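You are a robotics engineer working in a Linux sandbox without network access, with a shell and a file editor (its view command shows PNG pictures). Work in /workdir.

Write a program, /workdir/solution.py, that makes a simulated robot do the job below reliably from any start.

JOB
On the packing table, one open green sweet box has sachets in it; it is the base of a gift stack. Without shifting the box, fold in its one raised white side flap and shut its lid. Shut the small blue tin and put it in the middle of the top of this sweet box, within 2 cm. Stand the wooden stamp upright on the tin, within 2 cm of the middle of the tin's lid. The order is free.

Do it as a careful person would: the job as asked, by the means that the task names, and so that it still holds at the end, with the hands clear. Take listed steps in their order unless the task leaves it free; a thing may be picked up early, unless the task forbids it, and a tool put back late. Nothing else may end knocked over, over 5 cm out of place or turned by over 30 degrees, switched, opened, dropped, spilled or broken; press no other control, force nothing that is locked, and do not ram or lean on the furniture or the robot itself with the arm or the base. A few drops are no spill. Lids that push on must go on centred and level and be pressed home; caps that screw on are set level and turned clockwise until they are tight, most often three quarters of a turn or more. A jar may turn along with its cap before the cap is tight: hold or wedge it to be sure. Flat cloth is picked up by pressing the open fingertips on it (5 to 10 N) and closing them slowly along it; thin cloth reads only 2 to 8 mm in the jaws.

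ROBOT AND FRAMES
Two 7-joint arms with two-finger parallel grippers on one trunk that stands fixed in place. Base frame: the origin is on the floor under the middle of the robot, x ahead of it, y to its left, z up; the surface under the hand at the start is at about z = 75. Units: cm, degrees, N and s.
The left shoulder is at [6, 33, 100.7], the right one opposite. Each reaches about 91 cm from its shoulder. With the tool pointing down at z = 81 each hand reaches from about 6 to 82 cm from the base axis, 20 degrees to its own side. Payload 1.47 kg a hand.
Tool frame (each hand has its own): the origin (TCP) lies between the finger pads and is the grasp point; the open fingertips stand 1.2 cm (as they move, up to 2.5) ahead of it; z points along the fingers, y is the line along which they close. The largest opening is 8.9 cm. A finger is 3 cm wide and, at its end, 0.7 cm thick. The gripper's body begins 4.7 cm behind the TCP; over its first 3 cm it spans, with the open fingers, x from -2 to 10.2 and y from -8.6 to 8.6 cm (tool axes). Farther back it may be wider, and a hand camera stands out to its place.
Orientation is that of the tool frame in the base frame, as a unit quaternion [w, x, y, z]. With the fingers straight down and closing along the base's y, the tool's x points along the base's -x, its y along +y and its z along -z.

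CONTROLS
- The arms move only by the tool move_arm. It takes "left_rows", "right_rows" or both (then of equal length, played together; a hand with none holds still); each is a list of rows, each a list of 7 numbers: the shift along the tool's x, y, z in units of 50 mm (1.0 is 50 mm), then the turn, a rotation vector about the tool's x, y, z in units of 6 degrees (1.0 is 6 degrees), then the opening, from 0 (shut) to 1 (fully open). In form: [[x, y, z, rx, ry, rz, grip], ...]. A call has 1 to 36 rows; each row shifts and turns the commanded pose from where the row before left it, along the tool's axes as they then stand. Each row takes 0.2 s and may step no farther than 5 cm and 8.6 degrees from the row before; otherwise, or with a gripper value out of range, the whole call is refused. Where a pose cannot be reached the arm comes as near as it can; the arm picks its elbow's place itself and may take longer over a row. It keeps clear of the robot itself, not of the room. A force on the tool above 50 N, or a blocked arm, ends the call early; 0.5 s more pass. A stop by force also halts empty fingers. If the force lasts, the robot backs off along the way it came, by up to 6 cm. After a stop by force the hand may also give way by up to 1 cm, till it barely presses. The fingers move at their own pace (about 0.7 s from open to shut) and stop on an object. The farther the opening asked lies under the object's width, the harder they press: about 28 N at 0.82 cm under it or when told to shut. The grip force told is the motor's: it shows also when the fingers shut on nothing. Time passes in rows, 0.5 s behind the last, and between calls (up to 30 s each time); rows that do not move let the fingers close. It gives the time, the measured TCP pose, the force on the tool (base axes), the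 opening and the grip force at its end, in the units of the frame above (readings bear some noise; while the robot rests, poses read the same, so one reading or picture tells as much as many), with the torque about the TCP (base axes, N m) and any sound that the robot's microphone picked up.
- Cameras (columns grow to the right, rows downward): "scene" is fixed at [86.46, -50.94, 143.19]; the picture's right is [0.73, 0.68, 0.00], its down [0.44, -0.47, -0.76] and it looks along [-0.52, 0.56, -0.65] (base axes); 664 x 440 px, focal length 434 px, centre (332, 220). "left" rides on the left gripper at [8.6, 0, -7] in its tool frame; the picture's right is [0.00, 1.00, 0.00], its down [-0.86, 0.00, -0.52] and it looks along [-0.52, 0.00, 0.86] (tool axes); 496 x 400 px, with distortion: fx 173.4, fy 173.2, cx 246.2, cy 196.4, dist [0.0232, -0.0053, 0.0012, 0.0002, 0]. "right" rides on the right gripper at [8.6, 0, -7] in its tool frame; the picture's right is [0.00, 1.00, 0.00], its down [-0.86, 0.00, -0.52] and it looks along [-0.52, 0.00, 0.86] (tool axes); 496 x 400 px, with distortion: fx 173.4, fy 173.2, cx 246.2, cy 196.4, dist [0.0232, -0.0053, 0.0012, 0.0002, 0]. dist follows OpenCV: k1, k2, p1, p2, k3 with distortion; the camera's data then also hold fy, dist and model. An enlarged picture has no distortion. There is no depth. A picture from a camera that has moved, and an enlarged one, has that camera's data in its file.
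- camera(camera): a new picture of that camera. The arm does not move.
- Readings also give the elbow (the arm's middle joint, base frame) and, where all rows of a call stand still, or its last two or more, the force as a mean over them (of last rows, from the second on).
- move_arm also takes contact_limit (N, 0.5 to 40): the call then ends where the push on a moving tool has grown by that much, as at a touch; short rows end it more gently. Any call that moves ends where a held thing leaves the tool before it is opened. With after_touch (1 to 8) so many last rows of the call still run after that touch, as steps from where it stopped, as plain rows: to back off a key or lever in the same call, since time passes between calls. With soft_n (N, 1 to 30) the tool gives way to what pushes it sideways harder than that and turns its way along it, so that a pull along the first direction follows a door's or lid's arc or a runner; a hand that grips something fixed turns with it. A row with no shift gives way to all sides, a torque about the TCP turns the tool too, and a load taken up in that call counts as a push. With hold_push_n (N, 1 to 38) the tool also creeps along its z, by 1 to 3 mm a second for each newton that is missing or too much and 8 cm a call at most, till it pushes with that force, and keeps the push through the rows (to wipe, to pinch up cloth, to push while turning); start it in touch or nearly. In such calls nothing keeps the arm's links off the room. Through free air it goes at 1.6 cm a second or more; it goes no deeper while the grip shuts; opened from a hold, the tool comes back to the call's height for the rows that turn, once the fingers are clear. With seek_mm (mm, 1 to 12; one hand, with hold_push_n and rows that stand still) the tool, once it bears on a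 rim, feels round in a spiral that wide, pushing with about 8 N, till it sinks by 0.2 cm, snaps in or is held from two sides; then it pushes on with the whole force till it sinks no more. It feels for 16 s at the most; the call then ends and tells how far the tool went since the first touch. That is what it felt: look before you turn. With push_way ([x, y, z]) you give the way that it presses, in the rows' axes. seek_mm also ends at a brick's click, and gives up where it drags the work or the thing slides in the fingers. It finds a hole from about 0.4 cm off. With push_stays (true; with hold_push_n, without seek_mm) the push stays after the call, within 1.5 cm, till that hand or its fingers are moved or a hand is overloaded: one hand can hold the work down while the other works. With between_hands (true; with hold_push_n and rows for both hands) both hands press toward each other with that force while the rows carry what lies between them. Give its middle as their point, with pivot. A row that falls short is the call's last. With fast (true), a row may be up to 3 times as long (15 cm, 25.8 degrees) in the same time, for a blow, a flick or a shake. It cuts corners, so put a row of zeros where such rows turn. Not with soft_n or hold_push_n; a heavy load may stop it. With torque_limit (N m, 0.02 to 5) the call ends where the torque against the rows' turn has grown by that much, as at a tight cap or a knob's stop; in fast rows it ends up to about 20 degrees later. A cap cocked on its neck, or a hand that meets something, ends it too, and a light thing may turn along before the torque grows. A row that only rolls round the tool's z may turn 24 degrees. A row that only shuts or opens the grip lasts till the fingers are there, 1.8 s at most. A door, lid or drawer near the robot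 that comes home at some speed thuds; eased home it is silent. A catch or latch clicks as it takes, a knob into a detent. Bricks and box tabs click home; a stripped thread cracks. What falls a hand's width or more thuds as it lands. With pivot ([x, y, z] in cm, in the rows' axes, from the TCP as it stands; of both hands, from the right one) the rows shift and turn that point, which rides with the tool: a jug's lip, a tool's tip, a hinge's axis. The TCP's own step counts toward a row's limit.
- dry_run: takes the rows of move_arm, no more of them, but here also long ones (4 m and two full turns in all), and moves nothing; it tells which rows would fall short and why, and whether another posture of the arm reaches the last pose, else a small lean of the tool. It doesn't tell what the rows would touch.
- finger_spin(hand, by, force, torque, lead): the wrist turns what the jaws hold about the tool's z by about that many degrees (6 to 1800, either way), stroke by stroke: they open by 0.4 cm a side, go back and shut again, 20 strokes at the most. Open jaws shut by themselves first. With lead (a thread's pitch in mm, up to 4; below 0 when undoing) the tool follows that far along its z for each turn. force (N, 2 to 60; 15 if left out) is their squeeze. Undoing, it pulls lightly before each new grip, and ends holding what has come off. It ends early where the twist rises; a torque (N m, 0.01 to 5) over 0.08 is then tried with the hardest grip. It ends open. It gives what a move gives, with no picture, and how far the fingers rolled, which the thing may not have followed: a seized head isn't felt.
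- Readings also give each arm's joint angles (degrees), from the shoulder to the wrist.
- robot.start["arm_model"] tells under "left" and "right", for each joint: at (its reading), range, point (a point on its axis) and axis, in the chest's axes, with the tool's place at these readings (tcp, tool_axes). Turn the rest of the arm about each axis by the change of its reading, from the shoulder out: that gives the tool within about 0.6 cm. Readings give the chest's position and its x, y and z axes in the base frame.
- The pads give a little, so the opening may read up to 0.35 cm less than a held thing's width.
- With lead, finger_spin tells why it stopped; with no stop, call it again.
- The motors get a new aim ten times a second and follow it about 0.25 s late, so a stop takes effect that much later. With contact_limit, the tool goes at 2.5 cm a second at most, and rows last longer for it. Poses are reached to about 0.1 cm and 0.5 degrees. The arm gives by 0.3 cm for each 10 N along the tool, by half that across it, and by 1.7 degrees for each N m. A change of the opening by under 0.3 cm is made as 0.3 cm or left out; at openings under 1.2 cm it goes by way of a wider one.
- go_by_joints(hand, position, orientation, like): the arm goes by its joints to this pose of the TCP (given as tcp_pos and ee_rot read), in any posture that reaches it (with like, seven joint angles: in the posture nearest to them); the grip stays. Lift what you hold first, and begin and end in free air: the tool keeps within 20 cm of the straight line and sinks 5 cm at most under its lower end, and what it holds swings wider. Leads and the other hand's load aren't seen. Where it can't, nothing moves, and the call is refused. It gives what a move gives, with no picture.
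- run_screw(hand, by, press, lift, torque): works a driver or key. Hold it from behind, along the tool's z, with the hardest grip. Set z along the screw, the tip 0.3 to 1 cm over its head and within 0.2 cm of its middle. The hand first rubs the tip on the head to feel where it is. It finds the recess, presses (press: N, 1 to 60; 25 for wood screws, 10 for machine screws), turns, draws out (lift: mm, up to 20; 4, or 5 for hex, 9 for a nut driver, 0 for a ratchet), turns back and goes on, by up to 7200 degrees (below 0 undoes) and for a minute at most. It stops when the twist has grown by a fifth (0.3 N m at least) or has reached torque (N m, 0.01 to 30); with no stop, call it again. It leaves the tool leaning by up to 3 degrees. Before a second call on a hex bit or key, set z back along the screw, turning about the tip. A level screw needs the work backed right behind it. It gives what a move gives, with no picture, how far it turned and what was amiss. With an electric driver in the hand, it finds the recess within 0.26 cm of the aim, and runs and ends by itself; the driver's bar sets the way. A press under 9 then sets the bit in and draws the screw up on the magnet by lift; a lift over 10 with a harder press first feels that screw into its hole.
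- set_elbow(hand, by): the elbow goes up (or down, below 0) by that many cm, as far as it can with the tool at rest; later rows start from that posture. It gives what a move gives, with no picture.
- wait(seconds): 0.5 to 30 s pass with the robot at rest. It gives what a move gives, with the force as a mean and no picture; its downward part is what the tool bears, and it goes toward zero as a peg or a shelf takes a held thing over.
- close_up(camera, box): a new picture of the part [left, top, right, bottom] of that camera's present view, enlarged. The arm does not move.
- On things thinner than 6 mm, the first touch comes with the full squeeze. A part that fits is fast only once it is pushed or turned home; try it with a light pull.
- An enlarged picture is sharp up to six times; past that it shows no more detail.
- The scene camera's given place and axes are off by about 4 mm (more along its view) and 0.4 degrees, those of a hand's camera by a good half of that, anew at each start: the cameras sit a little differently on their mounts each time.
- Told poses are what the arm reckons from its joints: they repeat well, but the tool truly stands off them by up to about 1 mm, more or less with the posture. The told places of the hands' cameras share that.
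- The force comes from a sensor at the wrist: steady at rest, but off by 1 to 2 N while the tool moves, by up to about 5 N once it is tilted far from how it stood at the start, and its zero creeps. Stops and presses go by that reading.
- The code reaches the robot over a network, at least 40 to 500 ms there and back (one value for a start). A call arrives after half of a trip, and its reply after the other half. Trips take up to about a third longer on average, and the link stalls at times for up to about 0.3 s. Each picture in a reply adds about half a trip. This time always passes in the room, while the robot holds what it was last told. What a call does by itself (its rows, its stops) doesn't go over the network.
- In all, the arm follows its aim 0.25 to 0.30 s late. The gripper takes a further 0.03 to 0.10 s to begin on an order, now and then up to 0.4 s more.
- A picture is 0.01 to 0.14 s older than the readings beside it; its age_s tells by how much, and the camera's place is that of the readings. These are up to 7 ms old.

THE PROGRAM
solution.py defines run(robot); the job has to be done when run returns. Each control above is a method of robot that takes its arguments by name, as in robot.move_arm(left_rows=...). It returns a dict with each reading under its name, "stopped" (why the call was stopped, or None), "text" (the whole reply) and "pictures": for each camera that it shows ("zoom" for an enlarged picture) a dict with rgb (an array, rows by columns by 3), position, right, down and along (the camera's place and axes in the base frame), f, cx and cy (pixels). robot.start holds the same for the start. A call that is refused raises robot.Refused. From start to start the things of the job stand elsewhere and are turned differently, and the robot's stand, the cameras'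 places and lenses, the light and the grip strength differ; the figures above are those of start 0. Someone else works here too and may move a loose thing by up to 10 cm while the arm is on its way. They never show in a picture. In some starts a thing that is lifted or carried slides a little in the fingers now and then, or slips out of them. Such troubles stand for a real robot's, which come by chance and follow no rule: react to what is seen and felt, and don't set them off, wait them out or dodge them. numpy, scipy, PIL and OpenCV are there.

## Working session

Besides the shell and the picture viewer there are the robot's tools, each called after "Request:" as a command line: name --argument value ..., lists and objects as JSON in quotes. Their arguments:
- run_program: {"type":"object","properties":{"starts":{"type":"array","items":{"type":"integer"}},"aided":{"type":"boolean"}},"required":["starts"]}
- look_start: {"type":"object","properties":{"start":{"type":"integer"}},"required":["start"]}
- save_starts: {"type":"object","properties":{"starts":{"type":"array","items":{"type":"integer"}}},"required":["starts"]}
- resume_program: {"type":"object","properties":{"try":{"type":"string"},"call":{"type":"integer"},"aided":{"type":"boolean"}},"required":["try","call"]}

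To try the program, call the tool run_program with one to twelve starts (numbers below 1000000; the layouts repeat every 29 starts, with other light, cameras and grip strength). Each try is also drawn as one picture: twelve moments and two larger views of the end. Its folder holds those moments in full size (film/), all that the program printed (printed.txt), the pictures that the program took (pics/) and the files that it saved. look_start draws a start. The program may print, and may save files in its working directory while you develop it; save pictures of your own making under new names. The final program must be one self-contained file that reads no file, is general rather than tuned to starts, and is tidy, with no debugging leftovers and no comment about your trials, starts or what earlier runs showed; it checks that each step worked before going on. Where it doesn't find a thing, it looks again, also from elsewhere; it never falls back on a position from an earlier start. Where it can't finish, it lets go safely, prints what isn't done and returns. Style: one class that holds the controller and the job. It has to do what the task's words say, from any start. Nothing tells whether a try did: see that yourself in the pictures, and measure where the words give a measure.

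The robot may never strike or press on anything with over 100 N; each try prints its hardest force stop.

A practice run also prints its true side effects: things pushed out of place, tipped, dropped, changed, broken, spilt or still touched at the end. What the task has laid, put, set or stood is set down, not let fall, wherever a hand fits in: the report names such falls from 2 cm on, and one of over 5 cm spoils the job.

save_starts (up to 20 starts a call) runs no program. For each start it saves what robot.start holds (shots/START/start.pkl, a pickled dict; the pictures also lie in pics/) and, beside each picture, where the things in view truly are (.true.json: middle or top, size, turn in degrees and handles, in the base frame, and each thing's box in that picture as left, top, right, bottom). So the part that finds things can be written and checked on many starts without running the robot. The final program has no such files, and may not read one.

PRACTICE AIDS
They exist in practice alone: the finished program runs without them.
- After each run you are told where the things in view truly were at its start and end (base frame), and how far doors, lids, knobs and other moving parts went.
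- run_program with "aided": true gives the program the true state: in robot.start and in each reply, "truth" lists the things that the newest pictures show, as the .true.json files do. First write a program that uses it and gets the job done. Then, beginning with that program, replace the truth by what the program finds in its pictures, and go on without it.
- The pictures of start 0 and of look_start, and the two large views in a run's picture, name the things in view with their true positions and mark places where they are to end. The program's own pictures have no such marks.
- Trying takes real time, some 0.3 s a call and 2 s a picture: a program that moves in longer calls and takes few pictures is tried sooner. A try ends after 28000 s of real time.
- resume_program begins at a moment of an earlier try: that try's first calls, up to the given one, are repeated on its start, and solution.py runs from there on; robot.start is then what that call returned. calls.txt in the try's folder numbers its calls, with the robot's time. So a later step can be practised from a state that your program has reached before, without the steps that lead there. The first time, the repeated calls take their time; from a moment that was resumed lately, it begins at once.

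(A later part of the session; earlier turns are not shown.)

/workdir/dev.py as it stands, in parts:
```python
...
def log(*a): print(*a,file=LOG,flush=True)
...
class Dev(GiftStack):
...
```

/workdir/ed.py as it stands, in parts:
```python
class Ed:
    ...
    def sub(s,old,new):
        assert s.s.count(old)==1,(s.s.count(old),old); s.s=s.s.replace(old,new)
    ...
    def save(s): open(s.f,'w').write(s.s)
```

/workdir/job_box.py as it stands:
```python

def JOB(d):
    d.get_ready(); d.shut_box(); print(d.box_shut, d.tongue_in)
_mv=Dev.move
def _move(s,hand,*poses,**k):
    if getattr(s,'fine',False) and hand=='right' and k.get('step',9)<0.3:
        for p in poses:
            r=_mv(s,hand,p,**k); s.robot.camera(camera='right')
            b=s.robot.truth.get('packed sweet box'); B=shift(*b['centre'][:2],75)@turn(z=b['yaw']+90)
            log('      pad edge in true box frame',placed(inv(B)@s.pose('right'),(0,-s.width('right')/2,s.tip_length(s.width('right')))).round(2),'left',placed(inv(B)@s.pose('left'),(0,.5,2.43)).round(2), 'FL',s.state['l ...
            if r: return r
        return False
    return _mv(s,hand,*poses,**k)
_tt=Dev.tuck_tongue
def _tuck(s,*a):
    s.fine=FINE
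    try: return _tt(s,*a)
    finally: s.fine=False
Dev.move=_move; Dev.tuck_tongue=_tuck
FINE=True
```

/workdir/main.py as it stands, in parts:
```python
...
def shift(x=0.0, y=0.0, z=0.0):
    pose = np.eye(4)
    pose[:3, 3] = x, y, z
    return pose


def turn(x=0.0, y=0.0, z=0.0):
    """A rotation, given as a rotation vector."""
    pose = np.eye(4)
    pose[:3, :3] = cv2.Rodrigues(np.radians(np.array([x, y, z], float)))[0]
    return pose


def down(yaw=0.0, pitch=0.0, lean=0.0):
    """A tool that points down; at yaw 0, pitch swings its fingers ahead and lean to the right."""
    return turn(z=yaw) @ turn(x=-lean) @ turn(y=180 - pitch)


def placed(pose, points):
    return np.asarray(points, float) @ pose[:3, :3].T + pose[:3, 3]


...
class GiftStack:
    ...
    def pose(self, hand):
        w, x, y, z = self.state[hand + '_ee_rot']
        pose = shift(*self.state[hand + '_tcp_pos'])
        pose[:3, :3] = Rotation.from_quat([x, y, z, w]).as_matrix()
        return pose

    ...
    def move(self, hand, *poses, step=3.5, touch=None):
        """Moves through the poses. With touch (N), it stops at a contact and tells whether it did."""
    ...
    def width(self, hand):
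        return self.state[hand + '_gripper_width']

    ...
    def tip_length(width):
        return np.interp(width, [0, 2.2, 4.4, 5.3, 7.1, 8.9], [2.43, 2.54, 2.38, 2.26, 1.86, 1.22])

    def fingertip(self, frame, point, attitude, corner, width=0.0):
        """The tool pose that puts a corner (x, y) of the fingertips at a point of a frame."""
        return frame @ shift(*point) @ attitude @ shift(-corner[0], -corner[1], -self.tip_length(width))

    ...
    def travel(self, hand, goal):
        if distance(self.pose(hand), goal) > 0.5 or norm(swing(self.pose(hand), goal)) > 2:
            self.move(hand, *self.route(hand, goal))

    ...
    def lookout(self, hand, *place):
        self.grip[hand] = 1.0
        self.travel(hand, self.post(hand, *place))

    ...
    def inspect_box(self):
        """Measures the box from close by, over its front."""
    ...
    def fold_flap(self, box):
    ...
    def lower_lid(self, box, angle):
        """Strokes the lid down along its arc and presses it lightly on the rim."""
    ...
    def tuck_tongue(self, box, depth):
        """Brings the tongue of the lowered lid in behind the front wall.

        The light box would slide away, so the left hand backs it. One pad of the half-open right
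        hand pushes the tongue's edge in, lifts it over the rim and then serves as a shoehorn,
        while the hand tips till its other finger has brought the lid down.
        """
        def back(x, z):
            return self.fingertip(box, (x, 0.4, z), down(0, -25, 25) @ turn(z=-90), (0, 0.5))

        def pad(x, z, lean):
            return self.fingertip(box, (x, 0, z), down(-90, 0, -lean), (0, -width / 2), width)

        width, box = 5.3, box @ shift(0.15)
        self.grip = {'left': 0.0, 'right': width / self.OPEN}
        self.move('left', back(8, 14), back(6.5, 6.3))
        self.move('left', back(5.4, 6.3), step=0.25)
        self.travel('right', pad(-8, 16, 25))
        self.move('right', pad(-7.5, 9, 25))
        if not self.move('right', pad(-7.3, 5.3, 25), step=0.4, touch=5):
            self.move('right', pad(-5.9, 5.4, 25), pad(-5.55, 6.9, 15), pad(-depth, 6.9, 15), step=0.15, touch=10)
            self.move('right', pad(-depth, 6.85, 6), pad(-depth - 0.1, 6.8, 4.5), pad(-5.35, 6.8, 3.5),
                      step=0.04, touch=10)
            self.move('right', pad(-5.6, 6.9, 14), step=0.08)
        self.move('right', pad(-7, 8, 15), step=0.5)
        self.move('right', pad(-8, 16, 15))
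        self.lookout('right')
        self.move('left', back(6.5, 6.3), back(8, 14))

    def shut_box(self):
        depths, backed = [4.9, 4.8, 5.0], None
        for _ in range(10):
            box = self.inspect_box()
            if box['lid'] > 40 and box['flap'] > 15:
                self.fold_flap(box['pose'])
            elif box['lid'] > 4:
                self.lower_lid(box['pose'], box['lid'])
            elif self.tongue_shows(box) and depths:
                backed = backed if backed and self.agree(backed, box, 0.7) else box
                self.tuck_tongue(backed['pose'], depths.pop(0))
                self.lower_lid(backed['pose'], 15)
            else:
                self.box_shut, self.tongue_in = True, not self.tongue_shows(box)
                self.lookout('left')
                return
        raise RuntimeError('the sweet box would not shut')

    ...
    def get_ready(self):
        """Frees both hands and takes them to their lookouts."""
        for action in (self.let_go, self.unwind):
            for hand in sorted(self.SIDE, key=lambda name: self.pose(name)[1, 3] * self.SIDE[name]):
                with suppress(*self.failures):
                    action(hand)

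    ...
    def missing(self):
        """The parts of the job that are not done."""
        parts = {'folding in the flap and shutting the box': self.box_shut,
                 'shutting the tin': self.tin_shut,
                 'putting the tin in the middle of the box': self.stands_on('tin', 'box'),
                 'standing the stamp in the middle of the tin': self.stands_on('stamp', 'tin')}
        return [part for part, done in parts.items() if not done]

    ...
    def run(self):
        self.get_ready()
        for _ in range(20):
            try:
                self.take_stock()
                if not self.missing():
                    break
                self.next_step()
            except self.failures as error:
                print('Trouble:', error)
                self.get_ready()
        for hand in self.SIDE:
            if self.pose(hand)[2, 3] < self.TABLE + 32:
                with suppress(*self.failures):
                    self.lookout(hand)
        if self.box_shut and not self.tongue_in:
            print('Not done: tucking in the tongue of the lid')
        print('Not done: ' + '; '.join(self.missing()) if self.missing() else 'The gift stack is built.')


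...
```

Request:
resume_program --try "025_start1019" --call 64 --aided true

```text
start 1019: the program ran to its end; ended at 167 s after 3 calls; force stops 0; side effects: box is still touched; box lid is still touched; box tuck is still touched; picture: runs/032_start1019/film.png
truly, at the start (base frame, cm): right packed box right dust flap middle [57.1, 8.0, 82.2], turned to 29.9 degrees (shut 0.0, open 150.0); right packed box lid middle [58.4, 14.7, 86.5], turned to 66.0 degrees (shut 0.0, open 115.0); ink pad lid middle [50.0, -10.9, 79.3], turned to 49.9 degrees (shut 0.0, open 135.0); ink pad middle [51.3, -11.0, 75.7], turned 85.0 degrees; right packed box top top [58.4, 14.7, 86.6], turned -75.0 degrees; rubber stamp middle [79.8, -25.0, 78.9], turned -95.0 degrees; right packed box tuck flap middle [55.5, 13.9, 91.7], turned to 62.1 degrees (shut 10.0, open 80.0); right packed box left dust flap middle [54.0, 19.7, 81.5], turned to -0.0 degrees (shut 0.0, open 150.0); sweet sachet middle [55.5, 14.1, 77.8], turned 15.0 degrees; packed sweet box middle [55.3, 13.9, 78.3], turned -75.0 degrees; sweet sachet middle [55.5, 14.1, 77.2], turned 15.0 degrees; sweet sachet middle [55.5, 14.1, 76.6], turned 15.0 degrees
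truly, at the end (base frame, cm): right packed box right dust flap middle [57.7, 8.3, 81.5], turned to -0.0 degrees (shut 0.0, open 150.0); right packed box lid middle [56.0, 14.0, 82.9], turned to 13.8 degrees (shut 0.0, open 115.0); ink pad lid middle [50.0, -10.9, 79.3], turned to 49.9 degrees (shut 0.0, open 135.0); ink pad middle [51.3, -11.0, 75.7], turned 85.0 degrees; right packed box top top [55.9, 13.9, 83.0], turned -74.0 degrees; rubber stamp middle [79.8, -25.0, 78.9], turned -95.0 degrees; right packed box tuck flap middle [51.1, 12.5, 83.2], turned to 0.5 degrees (shut 10.0, open 80.0); right packed box left dust flap middle [54.4, 19.7, 81.5], turned to -0.0 degrees (shut 0.0, open 150.0); packed sweet box middle [55.8, 13.9, 78.3], turned -74.0 degrees; sweet sachet middle [72.5, 18.2, 75.8], turned -56.0 degrees; sweet sachet middle [66.3, 7.3, 75.3], turned 143.0 degrees; sweet sachet middle [74.0, 13.8, 76.1], turned -46.0 degrees; sweet sachet middle [76.7, 17.7, 76.8], turned -100.0 degrees; sweet sachet middle [74.6, 23.2, 75.3], turned 94.0 degrees; sweet sachet middle [75.2, 24.5, 76.5], turned -143.0 degrees; sweet sachet middle [74.7, 27.0, 77.1], turned -72.0 degrees
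truly, parts that move: right packed box right dust flap turns from 0 (shut) to 150 (open) degrees: 29.9 at the start, -0 to 29.9 on the way, -0 at the end; right packed box lid turns from 0 (shut) to 115 (open) degrees: 66 at the start, 0.6 to 66 on the way, 13.8 at the end; ink pad lid turns from 0 (shut) to 135 (open) degrees: 49.9 at the start, 49.9 to 49.9 on the way, 49.9 at the end; right packed box tuck flap turns from 10 (shut) to 80 (open) degrees: 62.1 at the start, 0.4 to 72.6 on the way, 0.5 at the end; right packed box left dust flap turns from 0 (shut) to 150 (open) degrees: -0 at the start, -0 to -0 on the way, -0 at the end
{'lid': 13.8, 'tinlid': 49.9, 'tin': (51.3, -11.0, 75.7, 85.0, 0), 'stamp': (79.8, -25.0, 78.9, -95.0, 0), 'tuck': 0.5, 'box': (55.8, 13.9, 78.3, -74.0, 0), 'flap': -0.0}
pad edge [-5.01  0.18  6.86] left [5.35 0.36 6.32] FR [-1.4, -0.5, 0.1] FL [1.3, -0.1, 0.4]
```

Request:
resume_program --try "025_start1019" --call 65 --aided true

```text
start 1019: the program ran to its end; ended at 172 s after 3 calls; force stops 0; side effects: box lid is still touched; box tuck is still touched; picture: runs/033_start1019/film.png
truly, at the start (base frame, cm): right packed box right dust flap middle [57.1, 8.0, 82.2], turned to 29.9 degrees (shut 0.0, open 150.0); right packed box lid middle [58.4, 14.7, 86.5], turned to 66.0 degrees (shut 0.0, open 115.0); ink pad lid middle [50.0, -10.9, 79.3], turned to 49.9 degrees (shut 0.0, open 135.0); ink pad middle [51.3, -11.0, 75.7], turned 85.0 degrees; right packed box top top [58.4, 14.7, 86.6], turned -75.0 degrees; rubber stamp middle [79.8, -25.0, 78.9], turned -95.0 degrees; right packed box tuck flap middle [55.5, 13.9, 91.7], turned to 62.1 degrees (shut 10.0, open 80.0); right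 packed box left dust flap middle [54.0, 19.7, 81.5], turned to -0.0 degrees (shut 0.0, open 150.0); sweet sachet middle [55.5, 14.1, 77.8], turned 15.0 degrees; packed sweet box middle [55.3, 13.9, 78.3], turned -75.0 degrees; sweet sachet middle [55.5, 14.1, 77.2], turned 15.0 degrees; sweet sachet middle [55.5, 14.1, 76.6], turned 15.0 degrees
truly, at the end (base frame, cm): right packed box right dust flap middle [57.5, 8.2, 81.5], turned to -0.0 degrees (shut 0.0, open 150.0); right packed box lid middle [55.8, 13.9, 82.6], turned to 10.2 degrees (shut 0.0, open 115.0); ink pad lid middle [50.0, -10.9, 79.3], turned to 49.9 degrees (shut 0.0, open 135.0); ink pad middle [51.3, -11.0, 75.7], turned 85.0 degrees; right packed box top top [55.8, 13.9, 82.7], turned -74.0 degrees; rubber stamp middle [79.8, -25.0, 78.9], turned -95.0 degrees; right packed box left dust flap middle [54.3, 19.7, 81.5], turned to -0.0 degrees (shut 0.0, open 150.0); packed sweet box middle [55.7, 13.9, 78.3], turned -74.0 degrees; sweet sachet middle [72.5, 18.2, 75.8], turned -56.0 degrees; sweet sachet middle [66.3, 7.3, 75.3], turned 143.0 degrees; sweet sachet middle [74.0, 13.8, 76.1], turned -46.0 degrees; sweet sachet middle [76.7, 17.7, 76.8], turned -100.0 degrees; sweet sachet middle [74.6, 23.2, 75.3], turned 94.0 degrees; sweet sachet middle [75.2, 24.5, 76.5], turned -143.0 degrees; sweet sachet middle [74.7, 27.0, 77.1], turned -72.0 degrees; sweet sachet middle [75.7, 26.5, 77.6], turned -77.0 degrees
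truly, parts that move: right packed box right dust flap turns from 0 (shut) to 150 (open) degrees: 29.9 at the start, -0 to 29.9 on the way, -0 at the end; right packed box lid turns from 0 (shut) to 115 (open) degrees: 66 at the start, 10.2 to 66 on the way, 10.2 at the end; ink pad lid turns from 0 (shut) to 135 (open) degrees: 49.9 at the start, 49.9 to 49.9 on the way, 49.9 at the end; right packed box tuck flap turns from 10 (shut) to 80 (open) degrees: 62.1 at the start, 0.4 to 62.1 on the way, 6.9 at the end; right packed box left dust flap turns from 0 (shut) to 150 (open) degrees: -0 at the start, -0 to -0 on the way, -0 at the end
{'lid': 10.2, 'tinlid': 49.9, 'tin': (51.3, -11.0, 75.7, 85.0, 0), 'stamp': (79.8, -25.0, 78.9, -95.0, 0), 'tuck': 6.9, 'box': (55.7, 13.9, 78.3, -74.0, 0), 'flap': -0.0}
pad edge [-5.17  0.16  7.12] left [5.41 0.33 6.32] FR [0.7, -0.4, 2.9] FL [-0.2, -0.3, 0.2]
```

```bash
cd /workdir && cat > job_catch.py <<'E'

def JOB(s):
    s.get_ready()
    b=s.inspect_box(); s.fold_flap(b['pose']); s.lower_lid(b['pose'],b['lid']); b=s.inspect_box()
    box=b['pose']@shift(.15); width=5.3
    def back(x, z): return s.fingertip(box, (x, 0.4, z), down(0, -25, 25) @ turn(z=-90), (0, 0.5))
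    def pad(x, z, lean): return s.fingertip(box, (x, 0, z), down(-90, 0, -lean), (0, -width / 2), width)
    def state(tag):
        s.robot.camera(camera='right')
        t=s.robot.truth.get('packed sweet box'); B=shift(*t['centre'][:2],75)@turn(z=t['yaw']+90)
        e=placed(inv(B)@s.pose('right'),(0,-s.width('right')/2,s.tip_length(s.width('right'))))
        lid,tuck=s.robot.prev['lid'],s.robot.prev['tuck']
        tipz=6.6+10.6*np.sin(np.radians(lid))-1.85*np.cos(np.radians(tuck-10+lid))
        log('@@',tag,'edge',e.round(2),'lid',lid,'tuck',tuck,'margin %.2f'%(tipz-e[2]),'F',s.state['right_ft_force'],t['centre'])
    for z0 in (5.6,5.4,5.2,5.0,4.8,4.8,4.6,4.4):
        s.grip = {'left': 0.0, 'right': width / s.OPEN}
        s.move('left', back(8, 14), back(6.5, 6.3)); s.move('left', back(5.4, 6.3), step=0.25)
        s.travel('right', pad(-8, 16, 31)); s.move('right', pad(-7.8, 9, 31))
        t=s.move('right', pad(-7.6, z0, 31), step=0.4, touch=5)
        s.move('right', pad(-6.0, z0+.1, 31), pad(-5.55, 6.9, 18), pad(-4.9, 6.9, 17), step=0.15, touch=10)
        state(f'z0 {z0} {t}')
        s.move('right', pad(-7.5, 6.9, 25), step=0.3); s.move('right', pad(-8.5, 16, 25)); s.lookout('right')
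        s.move('left', back(6.5, 6.3), back(8, 14)); s.lower_lid(b['pose'],20)
E
cat main.py dev.py job_catch.py > solution.py
```

```text
(no output)
```

Request:
run_program --starts '[1019,81,27]' --aided true

```text
start 1019: the program ran to its end; ended at 382 s after 135 calls; force stops 0; side effects: none; picture: runs/034_start1019/film.png
truly, at the start (base frame, cm): right packed box right dust flap middle [57.1, 8.0, 82.2], turned to 29.9 degrees (shut 0.0, open 150.0); right packed box lid middle [58.4, 14.7, 86.5], turned to 66.0 degrees (shut 0.0, open 115.0); ink pad lid middle [50.0, -10.9, 79.3], turned to 49.9 degrees (shut 0.0, open 135.0); ink pad middle [51.3, -11.0, 75.7], turned 85.0 degrees; right packed box top top [58.4, 14.7, 86.6], turned -75.0 degrees; rubber stamp middle [79.8, -25.0, 78.9], turned -95.0 degrees; right packed box tuck flap middle [55.5, 13.9, 91.7], turned to 62.1 degrees (shut 10.0, open 80.0); right packed box left dust flap middle [54.0, 19.7, 81.5], turned to -0.0 degrees (shut 0.0, open 150.0); sweet sachet middle [55.5, 14.1, 77.8], turned 15.0 degrees; packed sweet box middle [55.3, 13.9, 78.3], turned -75.0 degrees; sweet sachet middle [55.5, 14.1, 77.2], turned 15.0 degrees; sweet sachet middle [55.5, 14.1, 76.6], turned 15.0 degrees
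truly, at the end (base frame, cm): right packed box right dust flap middle [57.6, 8.1, 81.5], turned to -0.0 degrees (shut 0.0, open 150.0); right packed box lid middle [55.8, 13.8, 81.7], turned to 1.0 degrees (shut 0.0, open 115.0); ink pad lid middle [50.0, -10.9, 79.3], turned to 49.9 degrees (shut 0.0, open 135.0); ink pad middle [51.3, -11.0, 75.7], turned 85.0 degrees; right packed box top top [55.8, 13.8, 81.8], turned -75.0 degrees; rubber stamp middle [79.8, -25.0, 78.9], turned -95.0 degrees; right packed box tuck flap middle [50.1, 12.3, 81.2], turned to 62.0 degrees (shut 10.0, open 80.0); right packed box left dust flap middle [54.5, 19.6, 81.5], turned to -0.0 degrees (shut 0.0, open 150.0); sweet sachet middle [56.0, 14.0, 77.8], turned 16.0 degrees; packed sweet box middle [55.8, 13.8, 78.3], turned -75.0 degrees; sweet sachet middle [56.0, 14.0, 77.2], turned 16.0 degrees; sweet sachet middle [66.3, 7.3, 75.3], turned 143.0 degrees; sweet sachet middle [72.5, 18.2, 75.8], turned -56.0 degrees; sweet sachet middle [74.0, 13.8, 76.1], turned -46.0 degrees; sweet sachet middle [76.7, 17.7, 76.8], turned -100.0 degrees; sweet sachet middle [76.2, 9.2, 75.3], turned -41.0 degrees
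truly, parts that move: right packed box right dust flap turns from 0 (shut) to 150 (open) degrees: 29.9 at the start, -0 to 29.9 on the way, -0 at the end; right packed box lid turns from 0 (shut) to 115 (open) degrees: 66 at the start, 0.5 to 66 on the way, 1 at the end; ink pad lid turns from 0 (shut) to 135 (open) degrees: 49.9 at the start, 49.9 to 49.9 on the way, 49.9 at the end; right packed box tuck flap turns from 10 (shut) to 80 (open) degrees: 62.1 at the start, 2.6 to 74.1 on the way, 62 at the end; right packed box left dust flap turns from 0 (shut) to 150 (open) degrees: -0 at the start, -0 to -0 on the way, -0 at the end

start 81: the program ran to its end; ended at 395 s after 135 calls; force stops 0; side effects: none; picture: runs/034_start81/film.png
truly, at the start (base frame, cm): right packed box right dust flap middle [44.9, 5.1, 82.2], turned to 29.9 degrees (shut 0.0, open 150.0); right packed box lid middle [44.8, 11.8, 86.5], turned to 66.0 degrees (shut 0.0, open 115.0); ink pad lid middle [40.5, -14.9, 79.3], turned to 49.9 degrees (shut 0.0, open 135.0); ink pad middle [41.8, -14.7, 75.7], turned 97.0 degrees; right packed box top top [44.8, 11.8, 86.6], turned -64.0 degrees; rubber stamp middle [85.7, -12.4, 78.9], turned -83.0 degrees; right packed box tuck flap middle [42.2, 10.5, 91.7], turned to 62.1 degrees (shut 10.0, open 80.0); right packed box left dust flap middle [39.6, 15.8, 81.5], turned to -0.0 degrees (shut 0.0, open 150.0); sweet sachet middle [42.2, 10.6, 77.8], turned 27.0 degrees; packed sweet box middle [42.0, 10.4, 78.3], turned -64.0 degrees; sweet sachet middle [42.2, 10.6, 77.2], turned 27.0 degrees; sweet sachet middle [42.2, 10.6, 76.6], turned 27.0 degrees; sweet sachet middle [42.2, 10.6, 76.1], turned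 27.0 degrees; sweet sachet middle [54.1, 6.2, 75.3], turned 155.0 degrees; sweet sachet middle [57.9, 18.1, 75.8], turned -44.0 degrees; sweet sachet middle [60.3, 14.1, 76.1], turned -34.0 degrees
truly, at the end (base frame, cm): right packed box right dust flap middle [45.0, 5.1, 81.5], turned to -0.0 degrees (shut 0.0, open 150.0); right packed box lid middle [42.1, 10.3, 81.7], turned to 1.0 degrees (shut 0.0, open 115.0); ink pad lid middle [40.5, -14.9, 79.3], turned to 49.9 degrees (shut 0.0, open 135.0); ink pad middle [41.8, -14.7, 75.7], turned 97.0 degrees; right packed box top top [42.1, 10.3, 81.8], turned -63.0 degrees; rubber stamp middle [85.7, -12.4, 78.9], turned -83.0 degrees; right packed box tuck flap middle [36.8, 7.6, 81.2], turned to 61.2 degrees (shut 10.0, open 80.0); right packed box left dust flap middle [39.6, 15.7, 81.5], turned to -0.0 degrees (shut 0.0, open 150.0); sweet sachet middle [42.3, 10.5, 77.8], turned 28.0 degrees; packed sweet box middle [42.1, 10.3, 78.3], turned -63.0 degrees; sweet sachet middle [42.3, 10.5, 77.2], turned 28.0 degrees; sweet sachet middle [42.3, 10.5, 76.6], turned 28.0 degrees; sweet sachet middle [42.3, 10.5, 76.1], turned 28.0 degrees; sweet sachet middle [54.1, 6.2, 75.3], turned 155.0 degrees; sweet sachet middle [57.9, 18.1, 75.8], turned -44.0 degrees; sweet sachet middle [60.3, 14.1, 76.1], turned -34.0 degrees
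truly, parts that move: right packed box right dust flap turns from 0 (shut) to 150 (open) degrees: 29.9 at the start, -0 to 29.9 on the way, -0 at the end; right packed box lid turns from 0 (shut) to 115 (open) degrees: 66 at the start, 0.5 to 66 on the way, 1 at the end; ink pad lid turns from 0 (shut) to 135 (open) degrees: 49.9 at the start, 49.9 to 49.9 on the way, 49.9 at the end; right packed box tuck flap turns from 10 (shut) to 80 (open) degrees: 62.1 at the start, 2 to 75.1 on the way, 61.2 at the end; right packed box left dust flap turns from 0 (shut) to 150 (open) degrees: -0 at the start, -0 to -0 on the way, -0 at the end

start 27: the program ran to its end; ended at 396 s after 136 calls; force stops 0; side effects: none; picture: runs/034_start27/film.png
truly, at the start (base frame, cm): right packed box right dust flap middle [50.6, 20.7, 82.2], turned to 29.9 degrees (shut 0.0, open 150.0); right packed box lid middle [50.7, 27.5, 86.5], turned to 66.0 degrees (shut 0.0, open 115.0); ink pad lid middle [45.5, 0.7, 79.3], turned to 49.9 degrees (shut 0.0, open 135.0); ink pad middle [46.9, 0.9, 75.7], turned 96.0 degrees; right packed box top top [50.7, 27.5, 86.6], turned -65.0 degrees; rubber stamp middle [83.3, 8.7, 78.9], turned -84.0 degrees; right packed box tuck flap middle [48.0, 26.2, 91.7], turned to 62.1 degrees (shut 10.0, open 80.0); right packed box left dust flap middle [45.5, 31.6, 81.5], turned to -0.0 degrees (shut 0.0, open 150.0); sweet sachet middle [48.0, 26.4, 77.8], turned 26.0 degrees; packed sweet box middle [47.8, 26.1, 78.3], turned -65.0 degrees; sweet sachet middle [48.0, 26.4, 77.2], turned 26.0 degrees; sweet sachet middle [48.0, 26.4, 76.6], turned 26.0 degrees; sweet sachet middle [48.0, 26.4, 76.1], turned 26.0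 degrees; sweet sachet middle [59.9, 21.6, 75.3], turned 153.0 degrees; sweet sachet middle [63.9, 33.5, 75.8], turned -45.0 degrees; sweet sachet middle [66.2, 29.4, 76.1], turned -36.0 degrees
truly, at the end (base frame, cm): right packed box right dust flap middle [50.9, 20.7, 81.5], turned to -0.0 degrees (shut 0.0, open 150.0); right packed box lid middle [48.1, 26.0, 81.7], turned to 1.0 degrees (shut 0.0, open 115.0); ink pad lid middle [45.5, 0.7, 79.3], turned to 49.9 degrees (shut 0.0, open 135.0); ink pad middle [46.9, 0.9, 75.7], turned 96.0 degrees; right packed box top top [48.1, 25.9, 81.8], turned -64.0 degrees; rubber stamp middle [83.3, 8.7, 78.9], turned -84.0 degrees; right packed box tuck flap middle [42.7, 23.4, 81.2], turned to 62.5 degrees (shut 10.0, open 80.0); right packed box left dust flap middle [45.7, 31.4, 81.5], turned to -0.0 degrees (shut 0.0, open 150.0); sweet sachet middle [48.3, 26.2, 77.8], turned 26.0 degrees; packed sweet box middle [48.1, 25.9, 78.3], turned -64.0 degrees; sweet sachet middle [48.3, 26.2, 77.2], turned 26.0 degrees; sweet sachet middle [48.3, 26.2, 76.6], turned 26.0 degrees; sweet sachet middle [48.3, 26.2, 76.1], turned 26.0 degrees; sweet sachet middle [48.2, 27.2, 75.5], turned 26.0 degrees; sweet sachet middle [59.9, 21.6, 75.3], turned 153.0 degrees; sweet sachet middle [63.9, 33.5, 75.8], turned -45.0 degrees
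truly, parts that move: right packed box right dust flap turns from 0 (shut) to 150 (open) degrees: 29.9 at the start, -0 to 29.9 on the way, -0 at the end; right packed box lid turns from 0 (shut) to 115 (open) degrees: 66 at the start, 0.5 to 66 on the way, 1 at the end; ink pad lid turns from 0 (shut) to 135 (open) degrees: 49.9 at the start, 49.9 to 49.9 on the way, 49.9 at the end; right packed box tuck flap turns from 10 (shut) to 80 (open) degrees: 62.1 at the start, -0.7 to 74.1 on the way, 62.5 at the end; right packed box left dust flap turns from 0 (shut) to 150 (open) degrees: -0 at the start, -0 to -0 on the way, -0 at the end
```

```bash
cd /workdir && for d in runs/034*; do echo $d; grep -E '@@|!!|Error' $d/log.txt; done
```

```text
runs/034_start1019
@@ z0 5.6 False edge [-4.92  0.09  6.9 ] lid 1.1 tuck 62.2 margin -1.20 F [0.2, -0.3, 0.2] [55.7, 13.9, 78.3]
@@ z0 5.4 False edge [-4.99 -0.02  6.87] lid 1.0 tuck 63.8 margin -1.15 F [-1.4, -0.6, 0.0] [55.8, 14.0, 78.3]
@@ z0 5.2 False edge [-4.92  0.16  6.95] lid 15.0 tuck 2.6 margin 0.56 F [-1.7, -0.4, 0.3] [55.8, 13.9, 78.3]
@@ z0 5.0 False edge [-5.03  0.13  6.86] lid 15.6 tuck 6.5 margin 0.78 F [-1.3, -0.4, 0.2] [55.8, 13.9, 78.3]
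@@ z0 4.8 False edge [-4.84  0.09  6.83] lid 16.7 tuck 4.2 margin 1.00 F [-1.8, -0.5, 0.0] [55.7, 13.9, 78.3]
@@ z0 4.8 False edge [-4.99  0.13  6.94] lid 17.3 tuck 9.7 margin 1.05 F [-1.3, -0.2, 0.2] [55.8, 13.9, 78.3]
@@ z0 4.6 False edge [-4.97  0.23  6.88] lid 18.0 tuck 12.4 margin 1.26 F [-1.3, -0.4, 0.0] [55.8, 13.8, 78.3]
@@ z0 4.4 False edge [-5.02  0.15  6.92] lid 18.5 tuck 14.9 margin 1.35 F [-1.2, -0.6, 0.3] [55.8, 13.9, 78.3]
runs/034_start27
@@ z0 5.6 False edge [-5.16 -0.03  6.84] lid 1.2 tuck 59.3 margin -1.19 F [-2.5, -1.1, 0.0] [48.1, 26.2, 78.3]
@@ z0 5.4 False edge [-4.96 -0.02  6.98] lid 14.1 tuck -0.7 margin 0.36 F [-1.5, -1.1, 0.1] [48.0, 26.2, 78.3]
@@ z0 5.2 False edge [-5.06  0.11  6.94] lid 14.9 tuck 4.0 margin 0.56 F [-1.7, -0.4, 0.1] [48.1, 26.1, 78.3]
@@ z0 5.0 False edge [-5.07  0.13  6.85] lid 15.9 tuck 6.7 margin 0.85 F [-1.3, -1.4, -0.1] [48.1, 26.1, 78.3]
@@ z0 4.8 False edge [-4.87  0.19  6.95] lid 17.3 tuck 6.5 margin 1.01 F [-1.3, -1.0, 0.0] [48.1, 26.0, 78.3]
@@ z0 4.8 False edge [-5.06  0.16  6.9 ] lid 16.6 tuck 10.4 margin 0.96 F [-1.0, -1.3, 0.2] [48.1, 26.1, 78.3]
@@ z0 4.6 False edge [-5.26  0.01  7.11] lid 19.8 tuck 30.8 margin 1.68 F [-3.3, -2.3, 4.6] [48.2, 26.2, 78.3]
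@@ z0 4.4 False edge [-4.96  0.13  6.84] lid 18.7 tuck 16.4 margin 1.49 F [-2.6, -1.4, 2.0] [48.1, 26.0, 78.3]
runs/034_start81
@@ z0 5.6 False edge [-4.9  -0.26  6.93] lid 1.0 tuck 62.5 margin -1.25 F [-0.8, -0.7, 0.3] [42.1, 10.5, 78.3]
@@ z0 5.4 False edge [-4.91  0.    6.97] lid 1.1 tuck 60.1 margin -1.33 F [-0.9, -0.4, 0.2] [42.2, 10.4, 78.3]
@@ z0 5.2 False edge [-4.94  0.12  6.86] lid 14.9 tuck 2.0 margin 0.63 F [-1.3, -0.6, 0.1] [42.2, 10.3, 78.3]
@@ z0 5.0 False edge [-5.04  0.01  6.83] lid 16.4 tuck 9.1 margin 0.98 F [-1.2, -0.7, 0.1] [42.2, 10.4, 78.3]
@@ z0 4.8 False edge [-4.98 -0.03  6.85] lid 16.6 tuck 8.3 margin 0.99 F [-1.3, -0.9, 0.1] [42.2, 10.4, 78.3]
@@ z0 4.8 False edge [-4.94 -0.09  6.8 ] lid 16.8 tuck 7.3 margin 1.07 F [-1.2, -1.3, 0.1] [42.2, 10.4, 78.3]
@@ z0 4.6 False edge [-4.85  0.01  6.89] lid 18.1 tuck 7.8 margin 1.23 F [-1.0, -0.8, 0.2] [42.1, 10.3, 78.3]
@@ z0 4.4 False edge [-4.95 -0.04  6.92] lid 18.9 tuck 9.9 margin 1.36 F [-1.4, -1.1, 0.2] [42.2, 10.3, 78.3]
```

```bash
cd /workdir && cat ed.py && python3 - <<'E'
s=open('main.py').read()
old=s[s.index("        self.travel('right', pad(-8, 16, 25))"):s.index("            self.move('right', pad(-depth, 6.85, 6)")]
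new='''        self.travel('right', pad(-8, 16, 30))
        self.move('right', pad(-7.8, 9, 30))
        if not self.move('right', pad(-7.6, 5.0, 30), step=0.4, touch=5):
            self.move('right', pad(-6, 5.1, 30), pad(-5.55, 6.9, 17), pad(-depth, 6.9, 16), step=0.15, touch=10)
'''
s=s.replace(old,new); open('main.py','w').write(s)
E
sed -i 's/^FINE=True/FINE=False/' job_box.py
cat >> job_box.py <<'E'
_mv2=Dev.move
def _move2(s,hand,*poses,**k):
    r=_mv2(s,hand,*poses,**k)
    if not FINE and hand=='right' and k.get('step',9)<0.3:
        s.robot.camera(camera='right')
        b=s.robot.truth.get('packed sweet box'); B=shift(*b['centre'][:2],75)@turn(z=b['yaw']+90)
        log('@@',placed(inv(B)@s.pose('right'),(0,-s.width('right')/2,s.tip_length(s.width('right')))).round(2),'lid',s.robot.prev['lid'],'tuck',s.robot.prev['tuck'],'F',s.state['right_ft_force'],'TOUCH'*r,b['centre'])
    return r
Dev.move=_move2
E
sed 's/\[4.9, 4.8, 5.0\]/[4.6, 4.7, 4.8]/' main.py | cat - dev.py job_box.py > solution.py
```

```text
class Ed:
    def __init__(s,f): s.f=f; s.s=open(f).read()
    def sub(s,old,new):
        assert s.s.count(old)==1,(s.s.count(old),old); s.s=s.s.replace(old,new)
    def between(s,a,b,new):
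        i=s.s.index(a); j=s.s.index(b,i); s.s=s.s[:i]+new+s.s[j:]
    def save(s): open(s.f,'w').write(s.s)
```

Request:
run_program --starts '[1019,81,27,8]' --aided true

```text
start 1019: the program ran to its end; ended at 98 s after 40 calls; force stops 0; side effects: none; picture: runs/035_start1019/film.png
truly, at the start (base frame, cm): right packed box right dust flap middle [57.1, 8.0, 82.2], turned to 29.9 degrees (shut 0.0, open 150.0); right packed box lid middle [58.4, 14.7, 86.5], turned to 66.0 degrees (shut 0.0, open 115.0); ink pad lid middle [50.0, -10.9, 79.3], turned to 49.9 degrees (shut 0.0, open 135.0); ink pad middle [51.3, -11.0, 75.7], turned 85.0 degrees; right packed box top top [58.4, 14.7, 86.6], turned -75.0 degrees; rubber stamp middle [79.8, -25.0, 78.9], turned -95.0 degrees; right packed box tuck flap middle [55.5, 13.9, 91.7], turned to 62.1 degrees (shut 10.0, open 80.0); right packed box left dust flap middle [54.0, 19.7, 81.5], turned to -0.0 degrees (shut 0.0, open 150.0); sweet sachet middle [55.5, 14.1, 77.8], turned 15.0 degrees; packed sweet box middle [55.3, 13.9, 78.3], turned -75.0 degrees; sweet sachet middle [55.5, 14.1, 77.2], turned 15.0 degrees; sweet sachet middle [55.5, 14.1, 76.6], turned 15.0 degrees
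truly, at the end (base frame, cm): right packed box right dust flap middle [57.1, 8.2, 81.5], turned to -0.0 degrees (shut 0.0, open 150.0); right packed box lid middle [55.5, 13.9, 81.6], turned to -0.0 degrees (shut 0.0, open 115.0); ink pad lid middle [50.0, -10.9, 79.3], turned to 49.9 degrees (shut 0.0, open 135.0); ink pad middle [51.3, -11.0, 75.7], turned 85.0 degrees; right packed box top top [55.4, 13.9, 81.7], turned -76.0 degrees; rubber stamp middle [79.8, -25.0, 78.9], turned -95.0 degrees; right packed box left dust flap middle [54.2, 19.7, 81.5], turned to -0.0 degrees (shut 0.0, open 150.0); right packed box tuck flap middle [50.4, 12.6, 80.7], turned to 9.9 degrees (shut 10.0, open 80.0); sweet sachet middle [55.7, 14.1, 77.8], turned 15.0 degrees; packed sweet box middle [55.4, 13.9, 78.3], turned -76.0 degrees; sweet sachet middle [55.7, 14.1, 77.2], turned 15.0 degrees; sweet sachet middle [55.8, 15.1, 75.5], turned 15.0 degrees; sweet sachet middle [66.3, 7.3, 75.3], turned 143.0 degrees
truly, parts that move: right packed box right dust flap turns from 0 (shut) to 150 (open) degrees: 29.9 at the start, -0 to 29.9 on the way, -0 at the end; right packed box lid turns from 0 (shut) to 115 (open) degrees: 66 at the start, -0 to 66 on the way, -0 at the end; ink pad lid turns from 0 (shut) to 135 (open) degrees: 49.9 at the start, 49.9 to 49.9 on the way, 49.9 at the end; right packed box tuck flap turns from 10 (shut) to 80 (open) degrees: 62.1 at the start, -1.6 to 74 on the way, 9.9 at the end; right packed box left dust flap turns from 0 (shut) to 150 (open) degrees: -0 at the start, -0 to -0 on the way, -0 at the end
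True True

start 81: the program ran to its end; ended at 103 s after 41 calls; force stops 0; side effects: none; picture: runs/035_start81/film.png
truly, at the start (base frame, cm): right packed box right dust flap middle [44.9, 5.1, 82.2], turned to 29.9 degrees (shut 0.0, open 150.0); right packed box lid middle [44.8, 11.8, 86.5], turned to 66.0 degrees (shut 0.0, open 115.0); ink pad lid middle [40.5, -14.9, 79.3], turned to 49.9 degrees (shut 0.0, open 135.0); ink pad middle [41.8, -14.7, 75.7], turned 97.0 degrees; right packed box top top [44.8, 11.8, 86.6], turned -64.0 degrees; rubber stamp middle [85.7, -12.4, 78.9], turned -83.0 degrees; right packed box tuck flap middle [42.2, 10.5, 91.7], turned to 62.1 degrees (shut 10.0, open 80.0); right packed box left dust flap middle [39.6, 15.8, 81.5], turned to -0.0 degrees (shut 0.0, open 150.0); sweet sachet middle [42.2, 10.6, 77.8], turned 27.0 degrees; packed sweet box middle [42.0, 10.4, 78.3], turned -64.0 degrees; sweet sachet middle [42.2, 10.6, 77.2], turned 27.0 degrees; sweet sachet middle [42.2, 10.6, 76.6], turned 27.0 degrees; sweet sachet middle [42.2, 10.6, 76.1], turned 27.0 degrees; sweet sachet middle [54.1, 6.2, 75.3], turned 155.0 degrees; sweet sachet middle [57.9, 18.1, 75.8], turned -44.0 degrees; sweet sachet middle [60.3, 14.1, 76.1], turned -34.0 degrees
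truly, at the end (base frame, cm): right packed box right dust flap middle [44.7, 5.1, 81.5], turned to -0.0 degrees (shut 0.0, open 150.0); right packed box lid middle [41.8, 10.3, 81.6], turned to -0.0 degrees (shut 0.0, open 115.0); ink pad lid middle [40.5, -14.9, 79.3], turned to 49.9 degrees (shut 0.0, open 135.0); ink pad middle [41.8, -14.7, 75.7], turned 97.0 degrees; right packed box top top [41.7, 10.3, 81.7], turned -63.0 degrees; rubber stamp middle [85.7, -12.4, 78.9], turned -83.0 degrees; right packed box left dust flap middle [39.3, 15.7, 81.5], turned to -0.0 degrees (shut 0.0, open 150.0); right packed box tuck flap middle [37.2, 7.9, 80.7], turned to 9.9 degrees (shut 10.0, open 80.0); sweet sachet middle [42.0, 10.5, 77.8], turned 27.0 degrees; sweet sachet middle [42.0, 10.5, 77.2], turned 27.0 degrees; packed sweet box middle [41.7, 10.3, 78.3], turned -63.0 degrees; sweet sachet middle [42.0, 10.5, 76.6], turned 27.0 degrees; sweet sachet middle [42.0, 10.5, 76.1], turned 27.0 degrees; sweet sachet middle [58.3, 27.2, 77.1], turned -60.0 degrees; sweet sachet middle [59.4, 26.9, 77.6], turned -66.0 degrees; sweet sachet middle [57.9, 18.1, 75.8], turned -44.0 degrees
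truly, parts that move: right packed box right dust flap turns from 0 (shut) to 150 (open) degrees: 29.9 at the start, -0 to 29.9 on the way, -0 at the end; right packed box lid turns from 0 (shut) to 115 (open) degrees: 66 at the start, -0 to 66 on the way, -0 at the end; ink pad lid turns from 0 (shut) to 135 (open) degrees: 49.9 at the start, 49.9 to 49.9 on the way, 49.9 at the end; right packed box tuck flap turns from 10 (shut) to 80 (open) degrees: 62.1 at the start, -4.2 to 73.7 on the way, 9.9 at the end; right packed box left dust flap turns from 0 (shut) to 150 (open) degrees: -0 at the start, -0 to -0 on the way, -0 at the end
True True

start 27: the program ran to its end; ended at 102 s after 42 calls; force stops 0; side effects: none; picture: runs/035_start27/film.png
truly, at the start (base frame, cm): right packed box right dust flap middle [50.6, 20.7, 82.2], turned to 29.9 degrees (shut 0.0, open 150.0); right packed box lid middle [50.7, 27.5, 86.5], turned to 66.0 degrees (shut 0.0, open 115.0); ink pad lid middle [45.5, 0.7, 79.3], turned to 49.9 degrees (shut 0.0, open 135.0); ink pad middle [46.9, 0.9, 75.7], turned 96.0 degrees; right packed box top top [50.7, 27.5, 86.6], turned -65.0 degrees; rubber stamp middle [83.3, 8.7, 78.9], turned -84.0 degrees; right packed box tuck flap middle [48.0, 26.2, 91.7], turned to 62.1 degrees (shut 10.0, open 80.0); right packed box left dust flap middle [45.5, 31.6, 81.5], turned to -0.0 degrees (shut 0.0, open 150.0); sweet sachet middle [48.0, 26.4, 77.8], turned 26.0 degrees; packed sweet box middle [47.8, 26.1, 78.3], turned -65.0 degrees; sweet sachet middle [48.0, 26.4, 77.2], turned 26.0 degrees; sweet sachet middle [48.0, 26.4, 76.6], turned 26.0 degrees; sweet sachet middle [48.0, 26.4, 76.1],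 turned 26.0 degrees; sweet sachet middle [59.9, 21.6, 75.3], turned 153.0 degrees; sweet sachet middle [63.9, 33.5, 75.8], turned -45.0 degrees; sweet sachet middle [66.2, 29.4, 76.1], turned -36.0 degrees
truly, at the end (base frame, cm): right packed box right dust flap middle [50.4, 20.8, 81.5], turned to -0.0 degrees (shut 0.0, open 150.0); right packed box lid middle [47.7, 26.0, 81.6], turned to -0.0 degrees (shut 0.0, open 115.0); ink pad lid middle [45.5, 0.7, 79.3], turned to 49.9 degrees (shut 0.0, open 135.0); ink pad middle [46.9, 0.9, 75.7], turned 96.0 degrees; right packed box top top [47.6, 26.0, 81.7], turned -65.0 degrees; rubber stamp middle [83.3, 8.7, 78.9], turned -84.0 degrees; right packed box tuck flap middle [43.0, 23.8, 80.7], turned to 9.9 degrees (shut 10.0, open 80.0); right packed box left dust flap middle [45.3, 31.5, 81.5], turned to -0.0 degrees (shut 0.0, open 150.0); sweet sachet middle [47.9, 26.3, 77.8], turned 26.0 degrees; packed sweet box middle [47.6, 26.0, 78.3], turned -65.0 degrees; sweet sachet middle [47.9, 26.3, 77.2], turned 26.0 degrees; sweet sachet middle [47.9, 26.3, 76.6], turned 26.0 degrees; sweet sachet middle [47.9, 26.3, 76.1], turned 26.0 degrees; sweet sachet middle [47.8, 27.3, 75.5], turned 26.0 degrees; sweet sachet middle [59.9, 21.6, 75.3], turned 153.0 degrees; sweet sachet middle [63.9, 33.5, 75.8], turned -45.0 degrees
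truly, parts that move: right packed box right dust flap turns from 0 (shut) to 150 (open) degrees: 29.9 at the start, -0 to 29.9 on the way, -0 at the end; right packed box lid turns from 0 (shut) to 115 (open) degrees: 66 at the start, -0 to 66 on the way, -0 at the end; ink pad lid turns from 0 (shut) to 135 (open) degrees: 49.9 at the start, 49.9 to 49.9 on the way, 49.9 at the end; right packed box tuck flap turns from 10 (shut) to 80 (open) degrees: 62.1 at the start, -3.1 to 72.7 on the way, 9.9 at the end; right packed box left dust flap turns from 0 (shut) to 150 (open) degrees: -0 at the start, -0 to -0 on the way, -0 at the end
True True

start 8: the program ran to its end; ended at 111 s after 41 calls; force stops 0; side effects: none; picture: runs/035_start8/film.png
truly, at the start (base frame, cm): right packed box right dust flap middle [59.8, 12.3, 82.2], turned to 29.9 degrees (shut 0.0, open 150.0); right packed box lid middle [60.4, 19.1, 86.5], turned to 66.0 degrees (shut 0.0, open 115.0); ink pad lid middle [53.8, -10.7, 79.3], turned to 49.9 degrees (shut 0.0, open 135.0); ink pad middle [55.2, -10.6, 75.7], turned 91.0 degrees; right packed box top top [60.4, 19.1, 86.6], turned -69.0 degrees; rubber stamp middle [91.8, -24.4, 78.9], turned -89.0 degrees; right packed box tuck flap middle [57.6, 18.0, 91.7], turned to 62.1 degrees (shut 10.0, open 80.0); right packed box left dust flap middle [55.6, 23.6, 81.5], turned to -0.0 degrees (shut 0.0, open 150.0); sweet sachet middle [57.7, 18.2, 77.8], turned 21.0 degrees; packed sweet box middle [57.4, 17.9, 78.3], turned -69.0 degrees; sweet sachet middle [57.7, 18.2, 77.2], turned 21.0 degrees; sweet sachet middle [57.7, 18.2, 76.6], turned 21.0 degrees; sweet sachet middle [57.7, 18.2, 76.1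], turned 21.0 degrees; sweet sachet middle [57.7, 19.2, 75.5], turned 21.0 degrees; sweet sachet middle [69.1, 12.6, 75.3], turned 149.0 degrees; sweet sachet middle [74.0, 24.1, 75.8], turned -50.0 degrees
truly, at the end (base frame, cm): right packed box right dust flap middle [59.7, 12.5, 81.5], turned to -0.0 degrees (shut 0.0, open 150.0); right packed box lid middle [57.3, 17.9, 81.6], turned to -0.0 degrees (shut 0.0, open 115.0); ink pad lid middle [53.8, -10.7, 79.3], turned to 49.9 degrees (shut 0.0, open 135.0); ink pad middle [55.2, -10.6, 75.7], turned 91.0 degrees; right packed box top top [57.3, 17.9, 81.7], turned -69.0 degrees; rubber stamp middle [91.8, -24.4, 78.9], turned -89.0 degrees; right packed box tuck flap middle [52.5, 16.0, 80.7], turned to 9.9 degrees (shut 10.0, open 80.0); right packed box left dust flap middle [55.4, 23.5, 81.5], turned to -0.0 degrees (shut 0.0, open 150.0); sweet sachet middle [57.5, 18.1, 77.8], turned 22.0 degrees; packed sweet box middle [57.3, 17.9, 78.3], turned -69.0 degrees; sweet sachet middle [57.5, 18.1, 77.2], turned 22.0 degrees; sweet sachet middle [69.1, 12.6, 75.3], turned 149.0 degrees
truly, parts that move: right packed box right dust flap turns from 0 (shut) to 150 (open) degrees: 29.9 at the start, -0 to 29.9 on the way, -0 at the end; right packed box lid turns from 0 (shut) to 115 (open) degrees: 66 at the start, -0 to 66 on the way, -0 at the end; ink pad lid turns from 0 (shut) to 135 (open) degrees: 49.9 at the start, 49.9 to 49.9 on the way, 49.9 at the end; right packed box tuck flap turns from 10 (shut) to 80 (open) degrees: 62.1 at the start, -3.2 to 74 on the way, 9.9 at the end; right packed box left dust flap turns from 0 (shut) to 150 (open) degrees: -0 at the start, -0 to -0 on the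 way, -0 at the end
True True
```

```bash
cd /workdir && for d in runs/035*; do echo $d; grep -E '@@|!!|Error|tuck_t' $d/log.txt; done
```

```text
runs/035_start1019
== tuck_tongue 4.6
@@ [-4.79  0.05  7.03] lid 16.1 tuck -1.6 F [-1.9, -0.4, 0.0]  [55.8, 14.0, 78.3]
@@ [-5.09 -0.01  6.79] lid 7.3 tuck 4.9 F [0.5, 0.4, 1.9]  [55.4, 13.9, 78.3]
@@ [-5.36 -0.02  6.9 ] lid 6.9 tuck 5.2 F [-0.1, 0.3, 0.3]  [55.4, 13.9, 78.3]
runs/035_start27
== tuck_tongue 4.6
@@ [-4.68 -0.13  6.89] lid 16.5 tuck -3.1 F [-1.6, -1.0, 0.5]  [48.0, 26.2, 78.3]
@@ [-4.94 -0.17  6.95] lid 9.6 tuck 1.1 F [0.4, 0.6, 2.5]  [47.6, 26.0, 78.3]
@@ [-5.17 -0.16  6.9 ] lid 7.7 tuck 4.9 F [-0.6, -0.2, 0.1]  [47.6, 26.0, 78.3]
@@ [-5.17 -0.16  6.9 ] lid 7.7 tuck 4.9 F [-0.6, -0.2, 0.1]  [47.6, 26.0, 78.3]
runs/035_start8
== tuck_tongue 4.6
@@ [-4.74 -0.05  6.85] lid 15.5 tuck -2.7 F [-1.4, -0.5, 0.0]  [57.7, 18.1, 78.3]
@@ [-4.97  0.04  6.96] lid 9.4 tuck 0.7 F [0.2, 0.5, 3.1]  [57.4, 17.9, 78.3]
@@ [-5.24 -0.13  6.87] lid 7.2 tuck 5.1 F [0.1, 0.4, 0.1]  [57.3, 17.9, 78.3]
@@ [-5.24 -0.13  6.87] lid 7.2 tuck 5.1 F [0.1, 0.4, 0.1]  [57.3, 17.9, 78.3]
runs/035_start81
== tuck_tongue 4.6
@@ [-4.68 -0.18  6.83] lid 16.0 tuck -4.2 F [-1.6, -1.4, 0.3]  [42.1, 10.5, 78.3]
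@@ [-4.98 -0.1   7.14] lid 11.4 tuck -2.5 F [1.5, 0.9, 4.5]  [42.0, 10.4, 78.3]
@@ [-5.2  -0.23  6.84] lid 8.9 tuck 4.8 F [0.1, -0.8, -0.1]  [41.7, 10.3, 78.3]
@@ [-5.2  -0.23  6.84] lid 8.9 tuck 4.8 F [0.1, -0.8, -0.1]  [41.7, 10.3, 78.3]
```

```bash
cd /workdir && python3 - <<'E'
from ed import Ed
e=Ed('main.py')
e.sub("""[4.9, 4.8, 5.0], None
        for _ in range(10):""","""[4.8, 4.7, 4.85, 4.75], None
        for _ in range(12):""")
e.sub("""        if self.box_shut and not self.tongue_in:
            print('Not done: tucking in the tongue of the lid')
        print('Not done: ' + '; '.join(self.missing()) if self.missing() else 'The gift stack is built.')
""","""        undone = self.missing()
        if self.box_shut and not self.tongue_in:
            undone.append('tucking in the tongue of the lid')
        print('Not done: ' + '; '.join(undone) if undone else 'The gift stack is built.')
""")
e.save()
E
cp main.py solution.py; cp main.py main_v4.py; python3 -c "import solution"; diff main_v3.py main.py
```

```text
643,646c643,646
<         self.travel('right', pad(-8, 16, 25))
<         self.move('right', pad(-7.5, 9, 25))
<         if not self.move('right', pad(-7.3, 5.3, 25), step=0.4, touch=5):
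<             self.move('right', pad(-5.9, 5.4, 25), pad(-5.55, 6.9, 15), pad(-depth, 6.9, 15), step=0.15, touch=10)
---
>         self.travel('right', pad(-8, 16, 30))
>         self.move('right', pad(-7.8, 9, 30))
>         if not self.move('right', pad(-7.6, 5.0, 30), step=0.4, touch=5):
>             self.move('right', pad(-6, 5.1, 30), pad(-5.55, 6.9, 17), pad(-depth, 6.9, 16), step=0.15, touch=10)
656,657c656,657
<         depths, backed = [4.9, 4.8, 5.0], None
<         for _ in range(10):
---
>         depths, backed = [4.8, 4.7, 4.85, 4.75], None
>         for _ in range(12):
957a958
>         undone = self.missing()
959,960c960,961
<             print('Not done: tucking in the tongue of the lid')
<         print('Not done: ' + '; '.join(self.missing()) if self.missing() else 'The gift stack is built.')
---
>             undone.append('tucking in the tongue of the lid')
>         print('Not done: ' + '; '.join(undone) if undone else 'The gift stack is built.')
```

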